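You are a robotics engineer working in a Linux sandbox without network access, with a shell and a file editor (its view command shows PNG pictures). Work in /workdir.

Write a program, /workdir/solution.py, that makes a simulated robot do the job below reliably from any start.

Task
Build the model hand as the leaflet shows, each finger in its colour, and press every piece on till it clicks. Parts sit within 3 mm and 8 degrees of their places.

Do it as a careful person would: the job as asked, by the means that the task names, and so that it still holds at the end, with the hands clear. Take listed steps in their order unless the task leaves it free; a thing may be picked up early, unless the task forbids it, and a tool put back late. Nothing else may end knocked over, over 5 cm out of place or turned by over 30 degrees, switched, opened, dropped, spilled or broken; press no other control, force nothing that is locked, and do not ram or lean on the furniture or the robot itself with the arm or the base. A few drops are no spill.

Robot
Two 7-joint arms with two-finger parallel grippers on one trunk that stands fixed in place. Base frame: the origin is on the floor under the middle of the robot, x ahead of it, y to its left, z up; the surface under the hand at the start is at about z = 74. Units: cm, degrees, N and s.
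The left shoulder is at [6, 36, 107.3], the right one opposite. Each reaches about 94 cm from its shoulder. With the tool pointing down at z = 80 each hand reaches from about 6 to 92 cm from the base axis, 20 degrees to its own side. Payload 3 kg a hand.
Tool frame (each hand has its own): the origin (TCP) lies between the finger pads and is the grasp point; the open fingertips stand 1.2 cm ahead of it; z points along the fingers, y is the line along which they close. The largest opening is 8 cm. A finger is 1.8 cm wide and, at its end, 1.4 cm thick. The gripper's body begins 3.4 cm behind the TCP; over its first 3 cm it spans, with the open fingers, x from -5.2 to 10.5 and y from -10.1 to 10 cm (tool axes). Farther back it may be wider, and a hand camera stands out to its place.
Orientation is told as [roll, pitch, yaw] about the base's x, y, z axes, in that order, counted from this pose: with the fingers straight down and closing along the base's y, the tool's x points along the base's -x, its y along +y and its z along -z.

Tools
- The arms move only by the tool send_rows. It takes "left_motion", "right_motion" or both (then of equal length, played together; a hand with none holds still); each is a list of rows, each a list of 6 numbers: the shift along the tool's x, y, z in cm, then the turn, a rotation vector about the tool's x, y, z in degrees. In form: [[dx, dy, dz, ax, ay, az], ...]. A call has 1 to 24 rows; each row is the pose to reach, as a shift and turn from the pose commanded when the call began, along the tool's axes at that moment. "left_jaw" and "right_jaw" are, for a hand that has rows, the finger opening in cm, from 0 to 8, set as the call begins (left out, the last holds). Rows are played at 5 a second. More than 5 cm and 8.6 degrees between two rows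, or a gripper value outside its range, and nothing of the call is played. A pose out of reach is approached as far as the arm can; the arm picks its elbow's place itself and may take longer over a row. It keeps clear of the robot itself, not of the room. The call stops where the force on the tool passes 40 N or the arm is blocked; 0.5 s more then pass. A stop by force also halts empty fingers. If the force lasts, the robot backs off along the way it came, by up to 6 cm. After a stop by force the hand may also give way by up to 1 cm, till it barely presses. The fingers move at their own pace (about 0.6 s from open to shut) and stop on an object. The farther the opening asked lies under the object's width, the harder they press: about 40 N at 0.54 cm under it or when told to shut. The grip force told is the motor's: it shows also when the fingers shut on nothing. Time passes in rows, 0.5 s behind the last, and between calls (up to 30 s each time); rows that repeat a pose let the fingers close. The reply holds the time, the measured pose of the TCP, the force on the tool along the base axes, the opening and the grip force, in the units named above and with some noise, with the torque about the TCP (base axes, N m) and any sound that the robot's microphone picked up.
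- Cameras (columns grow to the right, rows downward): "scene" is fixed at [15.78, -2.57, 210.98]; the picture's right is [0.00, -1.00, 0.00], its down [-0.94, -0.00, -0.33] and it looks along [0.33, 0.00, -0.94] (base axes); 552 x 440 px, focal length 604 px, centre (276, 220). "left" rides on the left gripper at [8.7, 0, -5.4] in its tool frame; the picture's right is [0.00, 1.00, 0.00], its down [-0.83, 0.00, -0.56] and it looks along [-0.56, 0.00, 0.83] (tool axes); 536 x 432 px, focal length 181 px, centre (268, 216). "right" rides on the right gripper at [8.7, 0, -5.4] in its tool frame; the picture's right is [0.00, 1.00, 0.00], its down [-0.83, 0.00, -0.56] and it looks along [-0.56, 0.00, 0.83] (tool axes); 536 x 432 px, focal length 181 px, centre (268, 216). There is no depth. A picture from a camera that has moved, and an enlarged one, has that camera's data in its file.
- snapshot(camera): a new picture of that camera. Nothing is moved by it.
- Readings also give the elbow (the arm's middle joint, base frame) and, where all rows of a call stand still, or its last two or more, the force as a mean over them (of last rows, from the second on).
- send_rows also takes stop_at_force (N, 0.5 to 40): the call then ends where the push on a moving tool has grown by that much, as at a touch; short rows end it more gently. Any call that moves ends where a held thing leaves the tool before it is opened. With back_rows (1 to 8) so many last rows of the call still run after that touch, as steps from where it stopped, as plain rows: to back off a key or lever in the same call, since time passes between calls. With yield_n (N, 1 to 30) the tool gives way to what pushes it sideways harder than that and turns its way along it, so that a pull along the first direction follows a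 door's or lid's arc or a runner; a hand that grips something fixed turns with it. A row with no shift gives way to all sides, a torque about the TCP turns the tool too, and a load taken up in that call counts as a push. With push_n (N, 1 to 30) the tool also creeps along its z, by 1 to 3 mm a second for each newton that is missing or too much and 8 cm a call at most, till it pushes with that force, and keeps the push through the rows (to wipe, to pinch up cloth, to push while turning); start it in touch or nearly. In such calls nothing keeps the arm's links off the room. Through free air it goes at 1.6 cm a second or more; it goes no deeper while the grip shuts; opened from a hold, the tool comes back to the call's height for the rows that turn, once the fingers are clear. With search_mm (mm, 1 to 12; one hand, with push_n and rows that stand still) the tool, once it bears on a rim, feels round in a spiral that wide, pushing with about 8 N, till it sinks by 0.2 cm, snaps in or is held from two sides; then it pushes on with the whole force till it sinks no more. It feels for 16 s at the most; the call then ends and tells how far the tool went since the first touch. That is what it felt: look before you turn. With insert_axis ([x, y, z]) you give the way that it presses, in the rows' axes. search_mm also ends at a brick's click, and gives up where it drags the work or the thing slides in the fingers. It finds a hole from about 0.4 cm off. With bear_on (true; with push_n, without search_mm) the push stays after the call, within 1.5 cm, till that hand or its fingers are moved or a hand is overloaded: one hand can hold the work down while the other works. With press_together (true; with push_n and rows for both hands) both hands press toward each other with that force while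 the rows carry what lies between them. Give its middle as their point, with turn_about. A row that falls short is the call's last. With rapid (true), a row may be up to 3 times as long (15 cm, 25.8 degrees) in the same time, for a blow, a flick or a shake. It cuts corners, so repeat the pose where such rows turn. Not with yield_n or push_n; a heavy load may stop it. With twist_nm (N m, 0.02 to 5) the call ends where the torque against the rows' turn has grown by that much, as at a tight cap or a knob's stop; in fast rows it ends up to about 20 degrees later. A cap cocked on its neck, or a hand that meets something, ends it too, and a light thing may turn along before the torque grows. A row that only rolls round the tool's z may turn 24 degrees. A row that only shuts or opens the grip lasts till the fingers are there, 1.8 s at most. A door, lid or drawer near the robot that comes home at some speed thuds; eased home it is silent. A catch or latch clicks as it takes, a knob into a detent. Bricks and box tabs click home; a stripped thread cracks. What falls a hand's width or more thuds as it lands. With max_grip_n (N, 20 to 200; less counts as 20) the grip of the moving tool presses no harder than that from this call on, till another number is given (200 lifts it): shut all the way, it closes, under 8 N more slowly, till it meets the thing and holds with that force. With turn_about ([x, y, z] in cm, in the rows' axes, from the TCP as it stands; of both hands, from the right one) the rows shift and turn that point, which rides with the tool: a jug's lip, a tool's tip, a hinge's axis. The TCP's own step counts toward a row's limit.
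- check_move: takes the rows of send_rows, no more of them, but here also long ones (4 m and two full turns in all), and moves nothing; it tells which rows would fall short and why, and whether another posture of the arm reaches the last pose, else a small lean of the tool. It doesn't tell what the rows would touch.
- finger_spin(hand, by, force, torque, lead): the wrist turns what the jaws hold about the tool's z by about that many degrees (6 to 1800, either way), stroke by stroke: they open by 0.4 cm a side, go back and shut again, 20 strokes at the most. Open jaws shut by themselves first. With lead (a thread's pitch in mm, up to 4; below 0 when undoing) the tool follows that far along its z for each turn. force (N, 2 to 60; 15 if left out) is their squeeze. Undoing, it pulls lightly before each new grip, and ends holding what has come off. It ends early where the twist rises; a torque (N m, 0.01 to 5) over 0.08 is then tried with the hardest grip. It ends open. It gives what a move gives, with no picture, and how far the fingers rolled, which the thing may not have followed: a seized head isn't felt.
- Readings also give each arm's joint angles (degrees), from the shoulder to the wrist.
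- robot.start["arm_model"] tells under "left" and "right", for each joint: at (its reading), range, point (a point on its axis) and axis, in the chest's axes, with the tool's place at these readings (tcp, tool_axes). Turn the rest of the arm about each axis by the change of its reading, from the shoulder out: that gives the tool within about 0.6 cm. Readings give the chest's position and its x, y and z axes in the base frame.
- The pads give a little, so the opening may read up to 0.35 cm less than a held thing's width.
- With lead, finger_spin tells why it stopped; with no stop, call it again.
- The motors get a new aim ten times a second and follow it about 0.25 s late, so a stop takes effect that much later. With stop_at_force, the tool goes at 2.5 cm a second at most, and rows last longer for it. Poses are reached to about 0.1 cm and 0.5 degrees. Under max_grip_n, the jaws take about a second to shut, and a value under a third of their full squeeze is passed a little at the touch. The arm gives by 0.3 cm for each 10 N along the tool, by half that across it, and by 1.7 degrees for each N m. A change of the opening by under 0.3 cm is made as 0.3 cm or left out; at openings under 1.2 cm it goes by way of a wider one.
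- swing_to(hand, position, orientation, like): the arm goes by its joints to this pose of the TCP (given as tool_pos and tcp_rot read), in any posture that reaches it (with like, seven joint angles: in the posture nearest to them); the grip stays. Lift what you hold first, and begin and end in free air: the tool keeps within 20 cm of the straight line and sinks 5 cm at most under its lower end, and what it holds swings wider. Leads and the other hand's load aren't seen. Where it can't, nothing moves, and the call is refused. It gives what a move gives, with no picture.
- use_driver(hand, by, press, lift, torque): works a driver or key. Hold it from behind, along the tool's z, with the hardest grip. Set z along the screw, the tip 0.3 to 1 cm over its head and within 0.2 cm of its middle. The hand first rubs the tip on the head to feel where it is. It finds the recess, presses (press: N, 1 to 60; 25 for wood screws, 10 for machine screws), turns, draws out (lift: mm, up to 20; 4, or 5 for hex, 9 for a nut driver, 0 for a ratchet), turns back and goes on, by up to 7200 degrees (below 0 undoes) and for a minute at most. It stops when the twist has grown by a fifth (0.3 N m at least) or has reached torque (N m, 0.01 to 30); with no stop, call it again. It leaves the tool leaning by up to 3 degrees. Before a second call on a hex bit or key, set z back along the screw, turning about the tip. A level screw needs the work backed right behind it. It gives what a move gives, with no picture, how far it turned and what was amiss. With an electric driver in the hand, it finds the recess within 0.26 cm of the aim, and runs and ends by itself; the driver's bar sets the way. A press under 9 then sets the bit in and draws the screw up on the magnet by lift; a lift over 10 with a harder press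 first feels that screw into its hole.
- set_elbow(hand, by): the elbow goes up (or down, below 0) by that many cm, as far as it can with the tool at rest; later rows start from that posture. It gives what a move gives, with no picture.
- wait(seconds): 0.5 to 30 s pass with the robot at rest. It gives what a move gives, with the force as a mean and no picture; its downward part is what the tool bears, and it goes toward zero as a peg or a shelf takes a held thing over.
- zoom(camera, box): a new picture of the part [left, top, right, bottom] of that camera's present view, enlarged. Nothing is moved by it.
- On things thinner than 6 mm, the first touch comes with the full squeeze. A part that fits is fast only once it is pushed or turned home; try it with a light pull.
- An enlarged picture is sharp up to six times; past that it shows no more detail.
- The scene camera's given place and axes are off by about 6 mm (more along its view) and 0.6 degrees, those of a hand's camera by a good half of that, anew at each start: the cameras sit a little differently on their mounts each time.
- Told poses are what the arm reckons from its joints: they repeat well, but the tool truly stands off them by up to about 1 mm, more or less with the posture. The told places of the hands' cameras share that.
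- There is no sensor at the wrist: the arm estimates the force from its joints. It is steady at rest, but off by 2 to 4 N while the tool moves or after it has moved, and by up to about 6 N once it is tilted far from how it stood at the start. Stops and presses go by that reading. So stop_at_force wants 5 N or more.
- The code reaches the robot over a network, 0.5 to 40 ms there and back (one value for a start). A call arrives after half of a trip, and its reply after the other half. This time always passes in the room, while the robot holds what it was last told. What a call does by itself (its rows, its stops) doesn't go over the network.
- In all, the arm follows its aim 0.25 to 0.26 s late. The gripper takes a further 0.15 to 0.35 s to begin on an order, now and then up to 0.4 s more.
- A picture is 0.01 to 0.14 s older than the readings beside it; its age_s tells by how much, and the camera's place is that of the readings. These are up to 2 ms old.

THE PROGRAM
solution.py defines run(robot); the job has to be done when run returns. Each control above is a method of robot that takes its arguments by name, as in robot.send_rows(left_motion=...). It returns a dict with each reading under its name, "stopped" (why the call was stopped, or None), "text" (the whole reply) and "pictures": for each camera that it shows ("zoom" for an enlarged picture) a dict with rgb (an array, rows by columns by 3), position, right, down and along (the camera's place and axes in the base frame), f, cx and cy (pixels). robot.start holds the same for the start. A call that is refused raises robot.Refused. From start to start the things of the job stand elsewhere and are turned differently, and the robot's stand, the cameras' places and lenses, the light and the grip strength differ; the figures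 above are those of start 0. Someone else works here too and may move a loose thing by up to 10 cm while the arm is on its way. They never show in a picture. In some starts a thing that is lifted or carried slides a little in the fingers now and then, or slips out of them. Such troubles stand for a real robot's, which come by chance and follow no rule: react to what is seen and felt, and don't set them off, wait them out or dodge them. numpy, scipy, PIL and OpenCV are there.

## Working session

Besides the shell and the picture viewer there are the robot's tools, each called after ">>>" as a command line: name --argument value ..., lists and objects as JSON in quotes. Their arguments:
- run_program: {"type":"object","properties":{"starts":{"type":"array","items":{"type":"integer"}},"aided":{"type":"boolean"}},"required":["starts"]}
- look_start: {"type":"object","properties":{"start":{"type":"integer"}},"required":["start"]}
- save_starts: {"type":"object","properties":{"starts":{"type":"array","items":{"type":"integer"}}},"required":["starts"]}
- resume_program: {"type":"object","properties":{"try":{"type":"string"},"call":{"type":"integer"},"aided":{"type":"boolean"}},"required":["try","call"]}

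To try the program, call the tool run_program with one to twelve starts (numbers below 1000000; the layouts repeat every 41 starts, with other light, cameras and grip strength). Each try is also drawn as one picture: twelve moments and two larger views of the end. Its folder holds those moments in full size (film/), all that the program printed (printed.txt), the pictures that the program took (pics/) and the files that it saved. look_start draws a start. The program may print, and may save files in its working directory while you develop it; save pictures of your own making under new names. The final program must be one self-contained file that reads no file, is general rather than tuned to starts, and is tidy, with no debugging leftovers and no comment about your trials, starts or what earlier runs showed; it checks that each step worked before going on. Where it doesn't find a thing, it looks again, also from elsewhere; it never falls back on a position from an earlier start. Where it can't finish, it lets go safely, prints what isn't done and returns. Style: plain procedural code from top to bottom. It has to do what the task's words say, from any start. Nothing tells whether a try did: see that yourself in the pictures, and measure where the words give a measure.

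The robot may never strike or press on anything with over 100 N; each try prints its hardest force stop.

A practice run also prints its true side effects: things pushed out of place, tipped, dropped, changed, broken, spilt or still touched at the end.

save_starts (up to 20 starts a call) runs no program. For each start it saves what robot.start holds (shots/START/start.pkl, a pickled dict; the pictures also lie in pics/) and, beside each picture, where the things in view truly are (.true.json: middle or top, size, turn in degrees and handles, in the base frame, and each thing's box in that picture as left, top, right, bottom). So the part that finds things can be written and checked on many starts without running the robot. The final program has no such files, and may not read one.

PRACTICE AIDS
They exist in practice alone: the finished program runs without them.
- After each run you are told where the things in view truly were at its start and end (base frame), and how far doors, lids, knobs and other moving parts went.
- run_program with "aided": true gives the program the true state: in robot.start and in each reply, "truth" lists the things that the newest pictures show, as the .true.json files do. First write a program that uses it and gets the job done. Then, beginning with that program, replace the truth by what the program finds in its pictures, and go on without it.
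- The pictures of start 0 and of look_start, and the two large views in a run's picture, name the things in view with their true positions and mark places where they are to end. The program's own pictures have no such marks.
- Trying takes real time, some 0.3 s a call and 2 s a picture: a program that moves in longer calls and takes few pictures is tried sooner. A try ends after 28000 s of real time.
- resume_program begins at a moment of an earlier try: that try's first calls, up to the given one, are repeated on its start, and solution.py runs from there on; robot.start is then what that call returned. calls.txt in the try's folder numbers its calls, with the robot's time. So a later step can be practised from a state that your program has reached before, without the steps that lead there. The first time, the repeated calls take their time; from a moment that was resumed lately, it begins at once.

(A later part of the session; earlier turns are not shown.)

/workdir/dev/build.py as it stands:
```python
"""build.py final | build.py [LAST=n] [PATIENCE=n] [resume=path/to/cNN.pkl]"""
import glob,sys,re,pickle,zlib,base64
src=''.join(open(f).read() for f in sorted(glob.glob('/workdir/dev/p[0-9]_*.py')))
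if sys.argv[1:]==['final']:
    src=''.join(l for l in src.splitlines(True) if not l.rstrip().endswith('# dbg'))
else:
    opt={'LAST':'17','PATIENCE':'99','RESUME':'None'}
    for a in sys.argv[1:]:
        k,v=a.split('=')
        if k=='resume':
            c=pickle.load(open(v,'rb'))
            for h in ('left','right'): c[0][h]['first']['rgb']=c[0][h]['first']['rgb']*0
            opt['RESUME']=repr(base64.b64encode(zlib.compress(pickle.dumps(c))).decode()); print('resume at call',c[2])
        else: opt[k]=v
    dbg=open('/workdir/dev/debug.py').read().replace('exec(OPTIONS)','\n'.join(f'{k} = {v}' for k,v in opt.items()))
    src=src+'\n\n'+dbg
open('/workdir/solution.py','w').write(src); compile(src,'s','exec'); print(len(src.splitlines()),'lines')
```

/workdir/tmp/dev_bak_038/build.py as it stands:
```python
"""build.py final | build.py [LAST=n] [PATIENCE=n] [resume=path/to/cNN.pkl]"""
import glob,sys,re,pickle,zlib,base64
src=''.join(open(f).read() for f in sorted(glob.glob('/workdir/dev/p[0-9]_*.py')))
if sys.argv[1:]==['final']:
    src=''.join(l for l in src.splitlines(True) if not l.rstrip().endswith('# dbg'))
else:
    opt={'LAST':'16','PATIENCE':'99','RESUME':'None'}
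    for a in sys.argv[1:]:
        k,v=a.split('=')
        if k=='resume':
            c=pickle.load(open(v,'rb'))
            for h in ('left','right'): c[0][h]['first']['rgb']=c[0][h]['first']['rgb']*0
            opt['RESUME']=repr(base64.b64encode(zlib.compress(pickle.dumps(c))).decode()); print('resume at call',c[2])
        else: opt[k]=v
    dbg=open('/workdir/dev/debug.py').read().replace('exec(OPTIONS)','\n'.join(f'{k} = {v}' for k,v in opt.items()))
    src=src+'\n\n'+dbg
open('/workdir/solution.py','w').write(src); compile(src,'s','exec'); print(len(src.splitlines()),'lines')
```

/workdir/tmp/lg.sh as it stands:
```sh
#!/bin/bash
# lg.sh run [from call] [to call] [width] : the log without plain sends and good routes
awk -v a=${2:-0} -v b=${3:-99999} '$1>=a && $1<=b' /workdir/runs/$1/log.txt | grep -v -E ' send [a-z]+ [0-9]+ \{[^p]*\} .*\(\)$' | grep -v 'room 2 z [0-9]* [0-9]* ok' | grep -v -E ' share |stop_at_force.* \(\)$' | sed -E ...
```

```bash
cd /workdir; bash tmp/lg.sh 042_start299 20 100 260 | cut -c1-330 | head -60; ls runs/042_start299 | head -30; ls runs/042_start299/pics | head -60
```

```text
25 t23 r38 mount ((0.28 -0.05 -0.16 0.02 0.01 0.00) (0.28 -0.05 -0.17 0.04 0.00 -0.04) (0.29 -0.05 -0.14 0.02 0.03 0.07))
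25 t23 r45 s (0.14 0.90)
25 t23 r47 palm (0.75)
25 t23 r54 surveyed {near:26.25 left:58.25 right:-62.25} ((leaflet [87. 9.5 77.8] 0 0) (long board [65.98 19.88 77.8 ] 87 0) (short board [66.31 -28.56 77.8 ] 90 0) (stand [67.57 -1.65 77.8 ] -149 0 err [-0.03 -0.05 -0. ] -149.00 0) (rack [87.23 -20.67 77.8 ] 
25 t23 r54 site 14.32 [48. 0.]
25 t23 r69 plan stand 4.27 (right (-149 0) 5.04)
31 t40 r81 s (0.76 0.15)
31 t40 r81 inspected stand 0.79 [0.19 0.41] ((stand [67.39 -1.72 77.8 ] -149 0 err [-0.21 -0.12 0. ] -149.00 0))
31 t40 r81 plan stand 4.49 (right (-149 0) 5.04)
37 t48 r87 picked stand 0.06 3.71 3.64
39 t51 r90 route right roll 149 room 0 z None 1 [19 14 14 76 -3 91 -201]
46 t63 r103 send right 1 {stop_at_force:8} [48.03 -0.02 79.2 ] off [0.53 0.33] 3.71 [67 32 -24 124 28 29 21] ( touch1
48 t65 r119 STEP 16
48 t65 r119 plan palm inf None
48 t65 r121 route right roll -174 room 0 z None 1 [64 4 -49 96 0 62 115]
57 t81 r143 neighbour rack 0.57 (0.15 0.78)
57 t81 r143 inspected palm 0.81 [0.12 6.86] ((palm [92.84 -26.01 75.2 ] -125 90 err [-0.06 -0.11 -0.3 ] -125.00 86))
57 t81 r143 plan palm inf None
57 t81 r145 drag ([92.24 -27.58 77.89] [77.24 -48.58 77.89] (166 -30) 22)
62 t88 r152 send right 1 {stop_at_force:7} [92.29 -27.52 78.26] off [0.97 0.09] 0.00 [9 77 -4 46 -14 30 -147] ( touch1
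63 t89 r154 send right 23 {push_n:10 insert_axis:(-0.50 0.00 0.87)} [92.34 -28.59 77.92] off [24.98 0.55] 0.00 [8 78 -4 46 -14 29 -147] (stops so far: 1, the hardest at 40 N stopped in row 4 (right hand): the force on the tool passed its limit at 40 N (the rea
64 t90 r156 send right 3 {} [92.41 -28.53 81.82] off [0.14 0.1 ] 0.00 [8 71 -4 52 -14 30 -147] (stops so far: 1, the hardest at 40 N)
64 t90 r156 plan palm inf None
66 t92 r158 send right 6 {} [82.01 -33.04 89.31] off [0.12 0.4 ] 0.00 [-8 41 10 100 -21 6 -168] (stops so far: 1, the hardest at 40 N)
67 t94 r159 send right 1 {right_jaw:8.00} [81.99 -33.05 89.32] off [0.02 0.4 ] 8.00 [-9 41 10 100 -21 6 -168] (stops so far: 1, the hardest at 40 N)
70 t95 r162 send right 3 {} [81.64 -28.03 86.19] off [0.04 0.17] 8.00 [0 44 4 99 -22 4 -161] (stops so far: 1, the hardest at 40 N)
71 t95 r163 neighbour rack 0.54 (0.04 0.01)
71 t95 r163 inspected palm 0.79 [0.6 0.52] ((palm [93.27 -26.56 75.2 ] -126 90 err [-0.13 -0.16 -0. ] -126.00 90))
71 t95 r164 plan palm inf None
71 t95 r165 drag ([92.26 -28.1 77.88] [74.26 -49.1 77.88] (-175 -45) 24)
72 t98 r168 send right 1 {right_jaw:0.00} [81.63 -28.01 86.2 ] off [0.02 0. ] 0.00 [0 44 4 99 -22 4 -161] (stops so far: 1, the hardest at 40 N)
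74 t99 r170 send right 4 {} [92.27 -28.14 82.23] off [0.16 0.26] 0.00 [1 69 4 64 -19 2 -166] (stops so far: 1, the hardest at 40 N)
75 t100 r171 send right 2 {} [92.29 -28.02 79.99] off [0.13 0.24] 0.00 [1 72 4 61 -19 2 -166] (stops so far: 1, the hardest at 40 N)
76 t102 r173 send right 1 {stop_at_force:7} [92.27 -28.12 77.9 ] off [0.62 0.24] 0.00 [1 76 4 58 -19 1 -166] (stops so far: 1, the hardest at 40 N touch1
77 t107 r185 send right 24 {push_n:10 insert_axis:(-0.71 0.00 0.71)} [75.52 -48.98 77.86] off [0.29 0.74] 0.00 [-24 54 5 105 -37 -25 -168] (stops so far: 1, the hardest at 40 N)
78 t108 r186 send right 3 {} [75.33 -49.16 81.22] off [0.69 0.63] 0.00 [-26 49 7 108 -40 -23 -166] (stops so far: 1, the hardest at 40 N)
78 t108 r186 plan palm 215.96 (right (79 -20) 3.79)
80 t113 r191 send right 23 {} [76.85 -42.86 89.61] off [0.04 0.23] 0.00 [11 43 -16 83 -10 59 -75] (stops so far: 1, the hardest at 40 N)
81 t115 r192 send right 1 {right_jaw:8.00} [76.85 -42.87 89.61] off [0.01 0.1 ] 8.00 [11 43 -16 83 -10 59 -75] (stops so far: 1, the hardest at 40 N)
84 t116 r196 send right 3 {} [81.78 -43.78 86.54] off [0.05 0.34] 8.00 [7 57 -15 62 -8 65 -76] (stops so far: 1, the hardest at 40 N)
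85 t116 r197 inspected palm 0.89 [0.03 0.44] ((palm [76.52 -47.44 75.2 ] -125 90 err [-0.08 -0.04 -0. ] -126.00 90))
85 t116 r198 plan palm 215.85 (right (80 -20) 3.79)
86 t118 r199 send right 1 {right_jaw:3.79} [81.77 -43.79 86.62] off [0.08 0.1 ] 3.74 [7 57 -15 63 -8 65 -76] (stops so far: 1, the hardest at 40 N)
88 t119 r200 send right 3 {} [80.8 -43.58 80.1 ] off [0.04 0.43] 3.74 [7 60 -14 66 -9 58 -75] (stops so far: 1, the hardest at 40 N)
89 t120 r201 send right 2 {} [80.76 -43.56 80.03] off [0.06 0.29] 3.74 [7 61 -14 66 -9 58 -74] (stops so far: 1, the hardest at 40 N)
90 t122 r203 send right 2 {stop_at_force:12} [80.78 -43.64 75.58] off [0.06 0.21] 3.74 [7 66 -14 63 -9 56 -74] (stops so far: 1, the hardest at 40 N)
91 t123 r205 send right 1 {right_jaw:0.00} [80.8 -43.62 75.63] off [0.06 0. ] 2.20 [7 66 -14 63 -9 56 -74] (stops so far: 1, the hardest at 40 N)
91 t123 r205 picked palm 0.06 2.20 2.39
92 t124 r206 send right 2 {} [80.77 -43.61 78.61] off [0.04 0.1 ] 2.20 [8 62 -15 66 -7 57 -75] (stops so far: 1, the hardest at 40 N)
93 t126 r209 send right 5 {} [69.63 -42.44 78.67] off [0.09 0. ] 2.20 [14 43 -18 102 -12 40 -70] (stops so far: 1, the hardest at 40 N)
93 t126 r210 handover 40 ([62.43 -5.79 98.77] ([35.74 17.42 0. ] -31.25) ([-52.18 48.31 0. ] -26.11))
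95 t128 r212 send right 2 {} [69.71 -42.44 81.11] off [0.1 0. ] 2.20 [14 40 -18 103 -12 42 -70] (stops so far: 1, the hardest at 40 N)
96 t133 r218 send right 24 {} [62.43 -5.82 98.78] off [0.03 0.3 ] 2.17 [24 25 -7 100 45 70 27] (stops so far: 1, the hardest at 40 N)
97 t134 r220 send left 1 {left_jaw:6.00} [53.97 33.94 106.98] off [0.01 0. ] 6.00 [14 -12 -11 132 -3 59 -106] (stops so far: 1, the hardest at 40 N)
99 t139 r225 send left 22 {} [65.94 6.89 104.2 ] off [0.04 0.24] 6.00 [10 48 -1 64 58 112 -18] (stops so far: 1, the hardest at 40 N)
100 t142 r228 send left 2 {stop_at_force:12} [61.51 2.05 101.92] off [0.05 0.25] 6.00 [16 41 -2 78 60 104 -22] (stops so far: 1, the hardest at 40 N)
c01.pkl
c02.pkl
c03.pkl
c04.pkl
c05.pkl
c06.pkl
c07.pkl
c08.pkl
c09.pkl
c10.pkl
c11.pkl
c12.pkl
c13.pkl
c14.pkl
c15.pkl
c16.pkl
c17.pkl
calls.txt
film
film.png
first.pkl
k025_survey.pkl
k031_inspect.pkl
k057_inspect.pkl
k071_inspect.pkl
k085_inspect.pkl
k110_stand.pkl
k115_grip.pkl
k115_stand.pkl
k136_inspect.pkl
000_left.json
000_left.png
000_right.json
000_right.png
000_scene.json
000_scene.png
007_left.json
007_left.png
008_zoom.json
008_zoom.png
009_zoom.json
009_zoom.png
012_left.json
012_left.png
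013_zoom.json
013_zoom.png
014_zoom.json
014_zoom.png
020_right.json
020_right.png
021_zoom.json
021_zoom.png
022_zoom.json
022_zoom.png
026_right.json
026_right.png
027_zoom.json
027_zoom.png
028_zoom.json
028_zoom.png
032_zoom.json
032_zoom.png
035_zoom.json
035_zoom.png
064_zoom.json
064_zoom.png
067_zoom.json
067_zoom.png
080_zoom.json
080_zoom.png
084_zoom.json
084_zoom.png
098_zoom.json
098_zoom.png
101_zoom.json
101_zoom.png
131_zoom.json
131_zoom.png
136_zoom.json
136_zoom.png
157_zoom.json
157_zoom.png
160_zoom.json
160_zoom.png
177_zoom.json
177_zoom.png
181_zoom.json
181_zoom.png
202_zoom.json
202_zoom.png
```

```bash
cd /workdir; bash tmp/lg.sh 042_start290 20 125 260 | cut -c1-300 | head -70
```

```text
25 t22 r33 mount ((0.33 -0.22 -0.19 0.01 -0.02 -0.06) (0.33 -0.23 -0.17 0.02 0.01 -0.04) (0.32 -0.23 -0.16 0.02 -0.02 -0.02))
25 t22 r39 s (0.47 0.14)
25 t22 r44 palm (0.02 0.39 0.68 0.03 0.09 0.05)
25 t22 r54 surveyed {near:27.00 left:58.50 right:-62.00} ((leaflet [86. 5.5 77.8] -2 0) (long board [69.67 19.76 77.8 ] 94 0) (short board [68.07 -23.61 77.8 ] 100 0) (stand [71.82 -3.96 77.8 ] 162 0 err [0.22 0.34 -0. ] 162.00 0) (rack [83.67 -23.46 77.8 ] 83
25 t22 r55 site 37.41 [39. 0.]
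25 t22 r68 plan stand 2.76 (right (162 0) 5.04)
31 t42 r88 s (0.83 0.15)
31 t42 r88 inspected stand 0.81 [0.35 0.13] ((stand [71.76 -4.31 77.8 ] 162 0 err [0.16 -0.01 -0. ] 162.00 0))
31 t42 r88 plan stand 2.59 (right (162 0) 5.04)
39 t51 r97 picked stand 0.06 3.72 3.64
45 t63 r116 send right 1 {stop_at_force:8} [38.95 -0.09 79.21] off [0.52 0.24] 3.72 [68 23 -17 138 19 20 34] ( touch1
47 t65 r127 STEP 16
47 t65 r128 plan palm 230.23 (right (61 0) 3.81)
55 t76 r140 neighbour short board 0.30 (0.13 0.07)
55 t76 r140 inspected palm 0.83 [0.29 2.22] ((palm [75.12 -19.84 75.9 ] 86 83 err [0.02 -0.14 0.1 ] 86.00 84))
55 t76 r140 plan palm 203.76 (right (61 0) 3.81)
61 t82 r146 picked palm 0.65 3.83 2.41
62 t83 r148 TROUBLE palm the fingers met something on the way down
62 t83 r148 pick:1507 < fetch:1557 < add_part:1753 < do_step:1812
87 t100 r180 s (0.57 0.08)
87 t100 r183 palm (0.00 0.02 0.68 0.24 0.21 0.04)
87 t100 r187 surveyed {near:27.00 left:58.50 right:-62.00} ((leaflet [86.5 5.5 77.8] -2 0) (long board [69.64 19.77 77.8 ] 94 0) (short board [68.06 -23.65 77.8 ] 101 0) (rack [83.79 -23.62 77.8 ] 84 0) (palm [75.36 -19.73 75.99] 87 83 err [0.26 -0.03 0.19] 86
87 t100 r188 plan palm inf None
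93 t114 r197 neighbour short board 0.45 (0.08 0.19)
93 t114 r197 inspected palm 0.81 [0.16 1.89] ((palm [75.19 -19.78 75.85] 86 84 err [0.09 -0.08 0.05] 86.00 84))
93 t114 r197 plan palm inf None
93 t114 r198 drag ([76.23 -17.95 78.37] [76.23 -14.95 78.37] (-166 -15) 4)
98 t121 r202 send right 1 {stop_at_force:7} [76.21 -17.9 78.33] off [0.56 0.21] 0.00 [16 49 -2 95 4 21 -182] ( touch1
99 t122 r204 send right 5 {push_n:10 insert_axis:(-0.26 0.00 0.97)} [76.43 -14.89 78.22] off [0.25 0.54] 0.00 [19 50 -2 92 2 22 -179] ()
100 t124 r205 plan palm 272.53 (right (61 0) 3.82)
107 t131 r212 neighbour short board 0.28 (0.76 1.47)
107 t131 r212 inspected palm 0.84 [0.23 3.97] ((palm [75.32 -16.96 75.81] 90 84 err [0.02 -0.16 0.11] 90.00 85))
107 t131 r212 plan palm 284.79 (right (65 0) 3.80)
112 t138 r216 picked palm 0.02 2.28 2.40
114 t140 r219 handover 39 ([43.85 -7.99 102.39] ([19.08 1.17 0. ] -54.59) ([-44.94 59.09 0. ] -33.09))
124 t158 r239 taken 2.45
```

View /workdir/runs/042_start299/film.png

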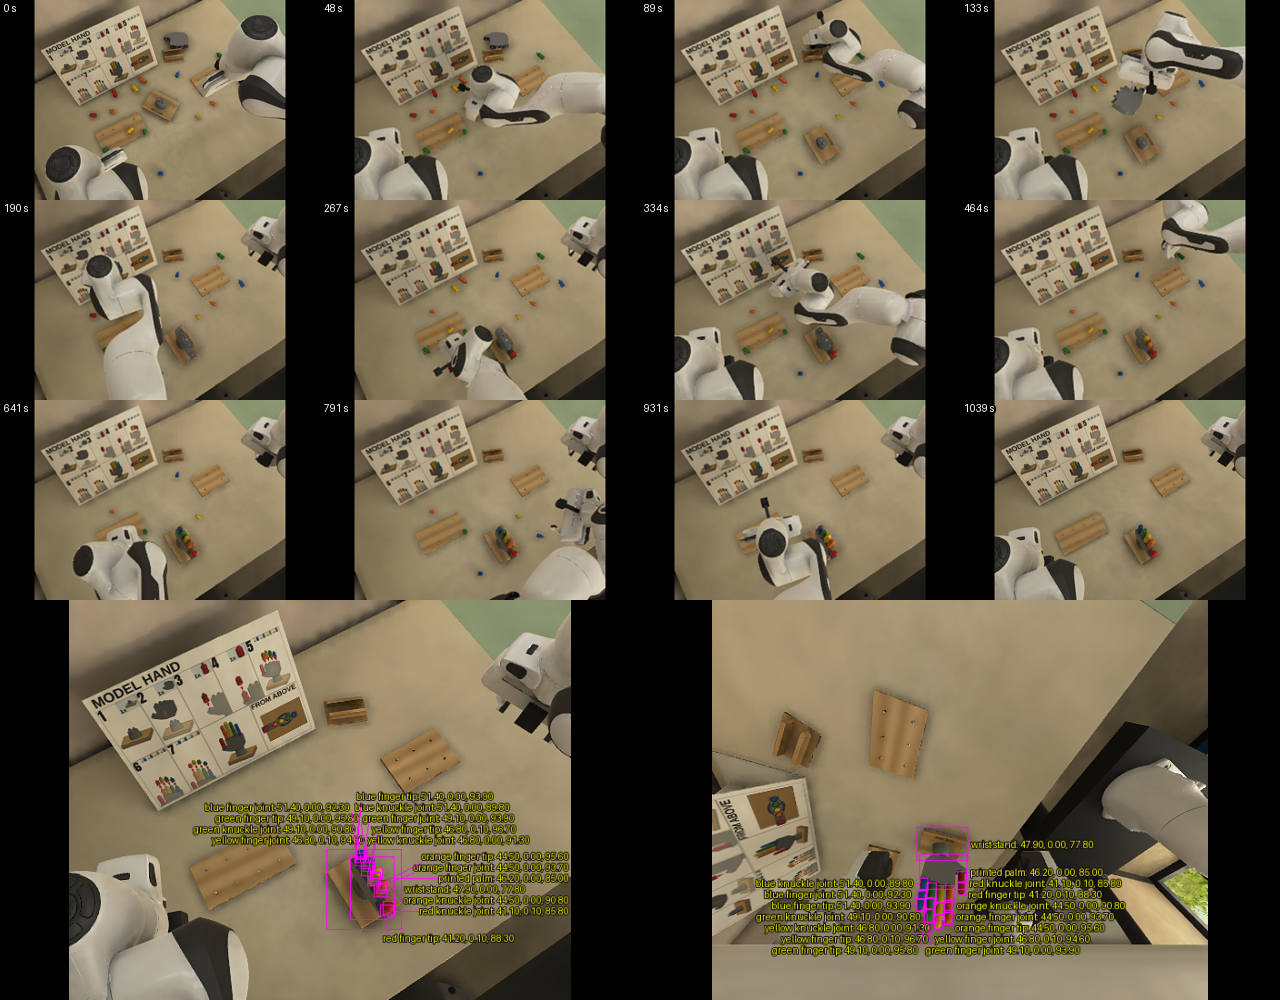

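View /workdir/start0/pics/000_scene.png

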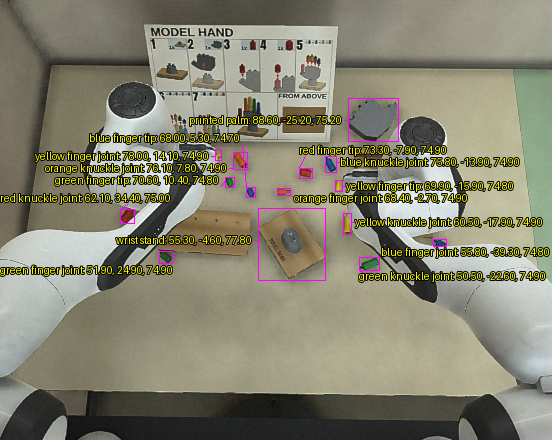

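```bash
cd /workdir; python dev/build.py final; python -m pyflakes solution.py 2>&1 | head; python -m black --version 2>&1 | head -1; awk 'length>120' solution.py | wc -l; awk 'length>140' solution.py | wc -l; awk 'length>160' solution.py | wc -l; grep -n -E "\blog\(|keep\(|show\(|describe|dbg|truth" solution.py
cat > tmp/unused.py <<'E'
import ast,sys
t=ast.parse(open('/workdir/solution.py').read())
loads={n.id for n in ast.walk(t) if isinstance(n,ast.Name) and isinstance(n.ctx,ast.Load)}
for n in t.body:
    if isinstance(n,(ast.FunctionDef,ast.ClassDef)) and n.name not in loads: print('unused def',n.name)
    if isinstance(n,ast.Assign):
        for x in n.targets:
            if isinstance(x,ast.Name) and x.id not in loads: print('unused const',x.id)
    if isinstance(n,(ast.Import,ast.ImportFrom)):
        for a in n.names:
            if (a.asname or a.name) not in loads: print('unused import',a.name)
    if isinstance(n,ast.FunctionDef):
        l={m.id for m in ast.walk(n) if isinstance(m,ast.Name) and isinstance(m.ctx,ast.Load)}
        s={m.id for m in ast.walk(n) if isinstance(m,ast.Name) and isinstance(m.ctx,ast.Store)}|{a.arg for a in n.args.args}
        if s-l-{'_'}: print(n.name,s-l-{'_'})
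        if not ast.get_docstring(n): print('   no doc',n.name,n.end_lineno-n.lineno)
E
python tmp/unused.py
```

```text
1802 lines
python3.13: No module named pyflakes
python3.13: No module named black
88
14
1
234:    colour = np.log(cv2.GaussianBlur(picture['rgb'].astype(np.float32), (0, 0), 0.8) + 6)
   no doc unit 1
   no doc heading 1
   no doc wrap 1
   no doc shift 3
   no doc turn_of 1
   no doc apply 1
   no doc placed 1
   no doc lowest 1
   no doc raised 1
   no doc box 1
   no doc peg 1
   no doc label 1
   no doc sample 2
   no doc silhouette 5
   no doc middle 1
   no doc footprint 4
   no doc heights_at 2
   no doc main_axis 1
   no doc spare_of 1
   no doc rest_pose 1
   no doc stand_grips 3
   no doc move 1
   no doc jaws 2
set_aside {'cost'}
place_stand {'cost'}
unused def run
   no doc run 16
```

```bash
cd /workdir; for f in dev/p[0-9]_*.py; do awk -v f=$(basename $f .py | cut -c1-2) 'length>120 && !/# dbg$/ {print f":"NR": "$0}' $f; done
```

```text
p1:149:     SHAPES[name] = [box(-half, half, -5.25, 5.25, 0, 0.9)] + [peg(x, 0.9, 0.3) + (0, y, 0) for x in pins for y in (-2.8, 2.8)]
p1:150: SHAPES['rack'] = [box(-4.8, 4.8, -3.5, 3.5, 0, 0.8), box(-4.5, 4.5, 1.3, 2.1, 0, 3.2), box(-4.5, 4.5, -2.1, -1.3, 0, 3.2)]
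p2:47:     """A hand camera's picture: its corrected place, its colours against the table's, and what the gripper and these parts leave open."""
p2:63:         view['open'] = view['open'] * (cv2.distanceTransform(1 - silhouette(view, parts), cv2.DIST_L2, 3) > view['f'] / 40)
p2:68:     """Per pixel: its whiteness, and its coolness and brightness over those of the table round it, which sun and shade tint."""
p2:99:         for key, score, covered in (('grey', grey, coloured), ('white', white, coloured), ('wood', wood, coloured | (grey > 1))):
p2:100:             scores[key] = np.clip(score, -2, 6 if key == 'grey' else 1), view['open'] * (1 - cv2.dilate(covered.astype(np.uint8), np.ones((5, 5))))
p2:126:     """How far along each normal the colour ends, or for 'any' changes (pixels); how clearly; and whether the place shows."""
p3:25:     """The sharpest views of a thing of this size at this point; a second from the same place only if the first cuts it off."""
p3:66:         cv2.fillConvexPoly(mask, cv2.convexHull(((part[:, 1::-1] - CORNER[::-1]) / CELL * 16).astype(np.int32)), 1, shift=4)
p3:93:     """From fits {(spot, name): (quality, pose)}, the pose for each name such that all go best with a spot of their own."""
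p3:95:     gains = np.array([[max(0, fits[spot, name][0] - least) for name in names] for spot in spots]).reshape(len(spots), len(names))
p3:103:                                 + [(0.53 * z, side * (21 + out), z) for side in (-1, 1) for z in range(1, 24)]) for out in (-0.6, 0.6))
p3:107:         gain = sum(sign * sample(np.clip(colour_scores(view, 'white')[0], -1, 1), project(view, places + apply(turn(z=yaw), rim))[0], -1)
p3:190:             votes = [np.mean([np.prod([sample(image, [[project(other, point)[0]]]) for image in colour_scores(other, colour)])
p3:202:     ways = [turn(z=heading(main_axis(patch)) + extra) @ turn(y=90) for extra in (0, 180, 60, 120, 240, 300)] + [np.eye(4)]
p3:203:     quality, T = best_fit(name, [shift(*patch.mean(0)) @ way @ centre for way in ways], views, [1, 1, 0.5, 15, 15, 30], (1.0, 0.7, 0.4, 0.2))
p3:237:                         view['taken'] |= ndimage.binary_dilation(silhouette(view, placed(T, SHAPES[name])), iterations=3)
p3:242:     """A part's measured pose, never below the table; where it lies about flat on even ground, it is laid exactly so and fitted again."""
p3:250:     if np.mean(abs(under - ground) < 0.2) > 0.7 and up[2] > np.cos(np.radians(lean)) and abs(centre[2] - half - ground) < play:
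p4:21:     """How awkward a posture is: twisted, stretched, folded, with the elbow far out, or near the end of a joint's range."""
p4:30:     for link, angle, sign in zip(LINKS, joints, -np.array([arm['side'], -1, arm['side'], 1, arm['side'], 1, arm['side']])):
p4:38:     """The postures that rows through these poses lead to, as the arm moves its joints the least; they end where it can't follow."""
p4:62:         q4 = np.radians(26.76) + np.arccos(((span ** 2).sum(1, keepdims=True) - 32.66 ** 2 - 39.276 ** 2) / (2 * 32.66 * 39.276))
p4:75:                 found.append(np.c_[mirror * q1, lean * np.arccos(z3[:, 2]), mirror * q3, q4, mirror * q5, q6, mirror * q7])
p4:86:     return np.vstack([forearm, bulge, points[3] + 4 * axes[3], points[3] - 4 * axes[3], apply(T, [(0, 0, -23.5), (0, 0, -19)])])
p4:106: CLOUDS = {name: surface(parts, 0.25 if name in PIECES else 1.5 if name == 'leaflet' else 0.4) for name, parts in SHAPES.items()}
p4:146:     """The room round the arm in this posture, less what its rough shape may be off by; it keeps out of the other's resting place."""
p4:149:     return min(cdist(high, limbs).min(initial=np.inf), limbs[:, 2].min() - TABLE, job['edges']['left'] - limbs[:, 1].max() - 1,
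p4:156:     return min(clearance(cloud, T, BODY) - 0.4, corners[:, 2].min() - TABLE - 0.4, job['edges']['left'] - corners[:, 1].max() - 2)
p4:160:     """The arm's strain at this tool pose plus a charge for little room; inf where it can't be done or can't beat that."""
p4:165:     room = min(clearance(cloud[cloud[:, 2] > tips - 0.08], T, fingers, 1.0), body_room(job, T, cloud), limb_room(job, hand, joints, cloud))
p4:188:     """The pose from which this hand's camera looks along the closing line of the other, seating a part at the pose T: (effort, pose)."""
p4:190:     eye = point + 27 * T[:3, 1] * np.sign(T[1, 1]) * SIDE[hand] + 4 * T[:3, 2] * (1, 1, 0) + (0, 0, 4 if name in PIECES else 16)
p4:191:     poses = {off: camera_at(eye, heading(point - eye) + off, 62 if abs(off) <= 12 else 76) for off in range(-36, 37, 12)}
p4:192:     return min(((1.5 * abs(off) + posture(job[hand], pose)[0], pose) for off, pose in poses.items()), key=lambda plan: plan[0])
p4:212:             best = min(best, (cost + max(0, plan_watch(job, OTHER[hand], name, T)[0] - 40), T), key=lambda plan: plan[0])
p4:217:     """Tool poses with the pads' middle over this point and the fingertips just above the table or a board; each with the depth of its bite."""
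p4:220:     return [(raised(T, level), point[2] - TABLE - level) for level in (0, 0.9, 1.8, 3.2) if 0.55 < point[2] - TABLE - level < 2.1]
p4:224:     """Ways to take a piece: across it, askew or by its ends; each as (charge, tool pose), with charges up to the most."""
p4:231:             centre = np.clip(length - PEG, 1.4, 2.2) if askew == 0 else (length + PEG * bool(peg_radius) * (askew > 45)) / 2
p4:241:         for (x, z), yaw, pitch in itertools.product([(0, 6.7), (-1.5, 6.7), (1.5, 6.7), (0, 7.2), (-3.6, 6.7), (3.6, 6.2)], (0, 180), range(-60, 61, 15)):
p4:243:                 yield 10 * abs(x) + abs(pitch) / 2 + 30 * abs(z - 6.7) + 5 * abs(askew), pose @ tool_pose((x, 0, z), yaw + askew, pitch)
p4:263:     ways = stand_grips(pose) if name == 'stand' else palm_grips(pose) if name == 'palm' else piece_grips(name, pose, most)
p4:267:     for hand in sorted((hand for hand in hands if SIDE[hand] * pose[1, 3] > -18), key=lambda hand: -SIDE[hand] * pose[1, 3]):
p4:272:             charge += 150 * sum(hand == tried['hand'] and np.all(np.less(apart(T, tried['tool']), (1.2, 20))) for tried in job['failed'])
p4:284:                         cost += np.interp(plan_seat(job, hand, name, np.linalg.inv(T) @ pose)[0], (40, 90, 140), (0, 50, REGRIP + 20))
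p4:296:     """Where to build: near the robot, the thumb toward it, as far from the other things as can be. Gives (effort, pose)."""
p4:305:         cost = 3 * abs(x - 48) + 2 * abs(y) + (np.maximum(0, 10 - beyond) ** 2).sum() + 200 * (clearance(cloud, site, base) < 1)
p4:307:             best = min(best, (cost + effort(job, hand, site @ np.linalg.inv(grip), fixed, fingers), site), key=lambda plan: plan[0])
p4:344:     """Tool poses, a row apart, in which the shut fingertips slide the lying palm round the other things to where it can be gripped."""
p4:347:     blocked = ndimage.binary_dilation((height_map(rest_of) > TABLE + 0.2) | ~open_table(job['edges'], rest_of['leaflet']), iterations=4)
p4:351:     toll = 1 + 200 * heights_at(blocked, offsets[:, :, None] + apply(pose, CLOUDS['palm'][::8])).mean(2) + 99 * (reach > max(82, reach[22, 22] + 0.5))
p4:357:     cell = min(goals, key=lambda cell: charges[cell] + min(600, plan_grip(with_things(job, {'palm': shift(*offsets[cell]) @ pose}), 'palm', [hand])[0]) / 4)
p4:361:         cell = np.unravel_index(np.argmin(np.where(near, costs + np.linalg.norm(offsets, axis=2) / 100, np.inf)), costs.shape)
p4:365:         T = tool_pose(centre + inward * unit((shoulder - centre) * (1, 1, 0)), heading(shoulder - centre) + extra, pitch) @ shift(0.9, 0, -1.2)
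p4:366:         cost = 15 * inward + max(effort(job, hand, shift(*offset) @ T, cloud, fingers, best[0]) for offset in path[::3] + path[-1:])
p4:378:     takes = [tool_pose((x, 0, 6.9), yaw, pitch) for x, lean in ((0.5, 20), (1.5, 28)) for yaw, pitch in ((180, lean), (0, -lean))]
p5:40:     return [shift(*(a[:3, 3] + s * (b[:3, 3] - a[:3, 3]))) @ turn(*(lean_a + s * (lean_b - lean_a))) @ turn(z=yaw_a + s * roll) @ DOWN
p5:92:     cloud = np.vstack([obstacles(job, hand), gripper_cloud(other['tool'], other['load'], other['grip']), *(other_limbs[:, None] + BALL)])
p5:95:     return np.array([min(clearance(cloud, T, bodies), lowest(T, parts) - TABLE, body_room(job, T, cloud), limb_room(job, hand, joints, cloud),
p5:120:             legs = [leg for leg, origin in zip(legs, [start, legs[0][-1], legs[1][-1]]) if len(leg) > 1 or max(apart(origin, leg[0])) > 0.01]
p5:152:     """Goes by way of a home posture into the posture that suits the goal. Gives the leg of rows that remains, or None if there is no room."""
p5:159:             leaving, coming = way_home(job, hand, arm['tool'], arm['joints'], home), way_home(job, hand, descent[-1], arrival[-1], home)
p5:169:         note(job, job['robot'].swing_to(hand=hand, position=T[:3, 3].tolist(), orientation=attitude.tolist(), like=joints.tolist()))
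p5:175:     """Takes the tool clear of everything to so far above the goal; where rows won't do, the arm changes its posture on the way."""
p6:27:     """Finds from plain pictures, the first of them mostly of the table, the camera's mount and the table's colour in it."""
p6:28:     views = [make_view(picture, 8, {'mount': MOUNT, 'table': np.zeros(2, np.float32)}) for picture in pictures + [arm['first']]]
p6:45:     return placed(things['stand'], STUMP) + [part for name in job['built'] for part in placed(things[name], SHAPES[name])]
p6:75:             tiles += [enlarged(job, hand, arm['first']['cx'] + side * inward, arm['first']['cy'] - 24, 107) for inward in (55, -41)]
p6:120:     """The first of these tool poses in which the arm has room and no more than this strain, or else the one that comes nearest to that."""
p6:139:         options = [shift(*(pull * back)) @ raised(base, height + more) @ shift(y=aside * way) for base in (T, overlook(job, hand, point))
p6:156:             quality, seen = fit(things[other], looks(other), views, [0.3, 0.3, 0.01, 0.01, 0.01, 1], (0.6, 0.4, 0.2, 0.2))
p6:176:         quality, seen = max((fit(T, looks(name), views, [1, 1, 0.5, 6, 6, 6], (1.0, 0.7, 0.5, 0.3, 0.2, 0.1, 0.1)) for T in guesses), key=lambda found: found[0])
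p6:222:         found += [fit(shift(x, 0, z) @ turn(y=angle) @ arm['grip'], shapes, [local], 2 * np.array(spread), (1.0, 0.8, 0.5, 0.3, 0.2, 0.1, 0.1))
p7:113:     """Passes the palm from the hand that holds its thumb to the other, which takes it by its faces; gives the hand that has it then."""
p7:141:     """Corrects the stand's place along a level direction across this view, by the model's outline round the place of a part.
p7:147:     quality, rough = max((fit(shift(*(off * across)) @ job['site'], around, [view], spread) for off in (0, -0.6, 0.6)), key=lambda found: found[0])
p7:166:     sight_peg(job, name, look(job, hand, point - (0, 0, 3), half, placed(arm['tool'] @ arm['grip'], SHAPES[name])), T[:3, 1], half)
p7:173:         near_finger = min(placed(arm['tool'], finger_shape(arm['gap'] - 0.2, 0.1)), key=lambda part: np.linalg.norm(part.mean(0) - eye))
p7:174:         view = sight_peg(job, name, look(job, other, point, half, [near_finger]), unit(np.cross(point - eye, (0, 0, 1))), 0.75 * half)
p7:187:     """Lowers the held part over its peg, a little to one side after another while it bears on the peg's top, and pushes. True if it clicks."""
p7:190:     for along, across in ((0, 0), (0, 1), (0, -1), (1, 0), (-1, 0), (0, 2), (0, -2), (1, 1.3), (-1, -1.3), (1, -1.3), (-1, 1.3)):
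p7:194:         heard = send(job, hand, [raised(seat, height) for height in np.arange(clear - 0.2, -0.7, -0.2)], stop_at_force=12)['text']
p7:208:     """Takes a tool that bears down on a piece level to over the pose T: pressing bends the arm sideways, and the joints have play."""
p7:216:     """Presses the held part into its place till it clicks; False if with this grip it takes more than the most effort."""
p7:243:             if (covered or plan_grip(future, name, SIDE)[0] > 400) and plan_grip(job, name, SIDE)[0] < (np.inf if covered else 400):
p7:279:     (cost, T), hand = min(((plan_seat(job, hand, name, grip), hand) for hand in SIDE for grip in grips), key=lambda plan: plan[0][0])
```

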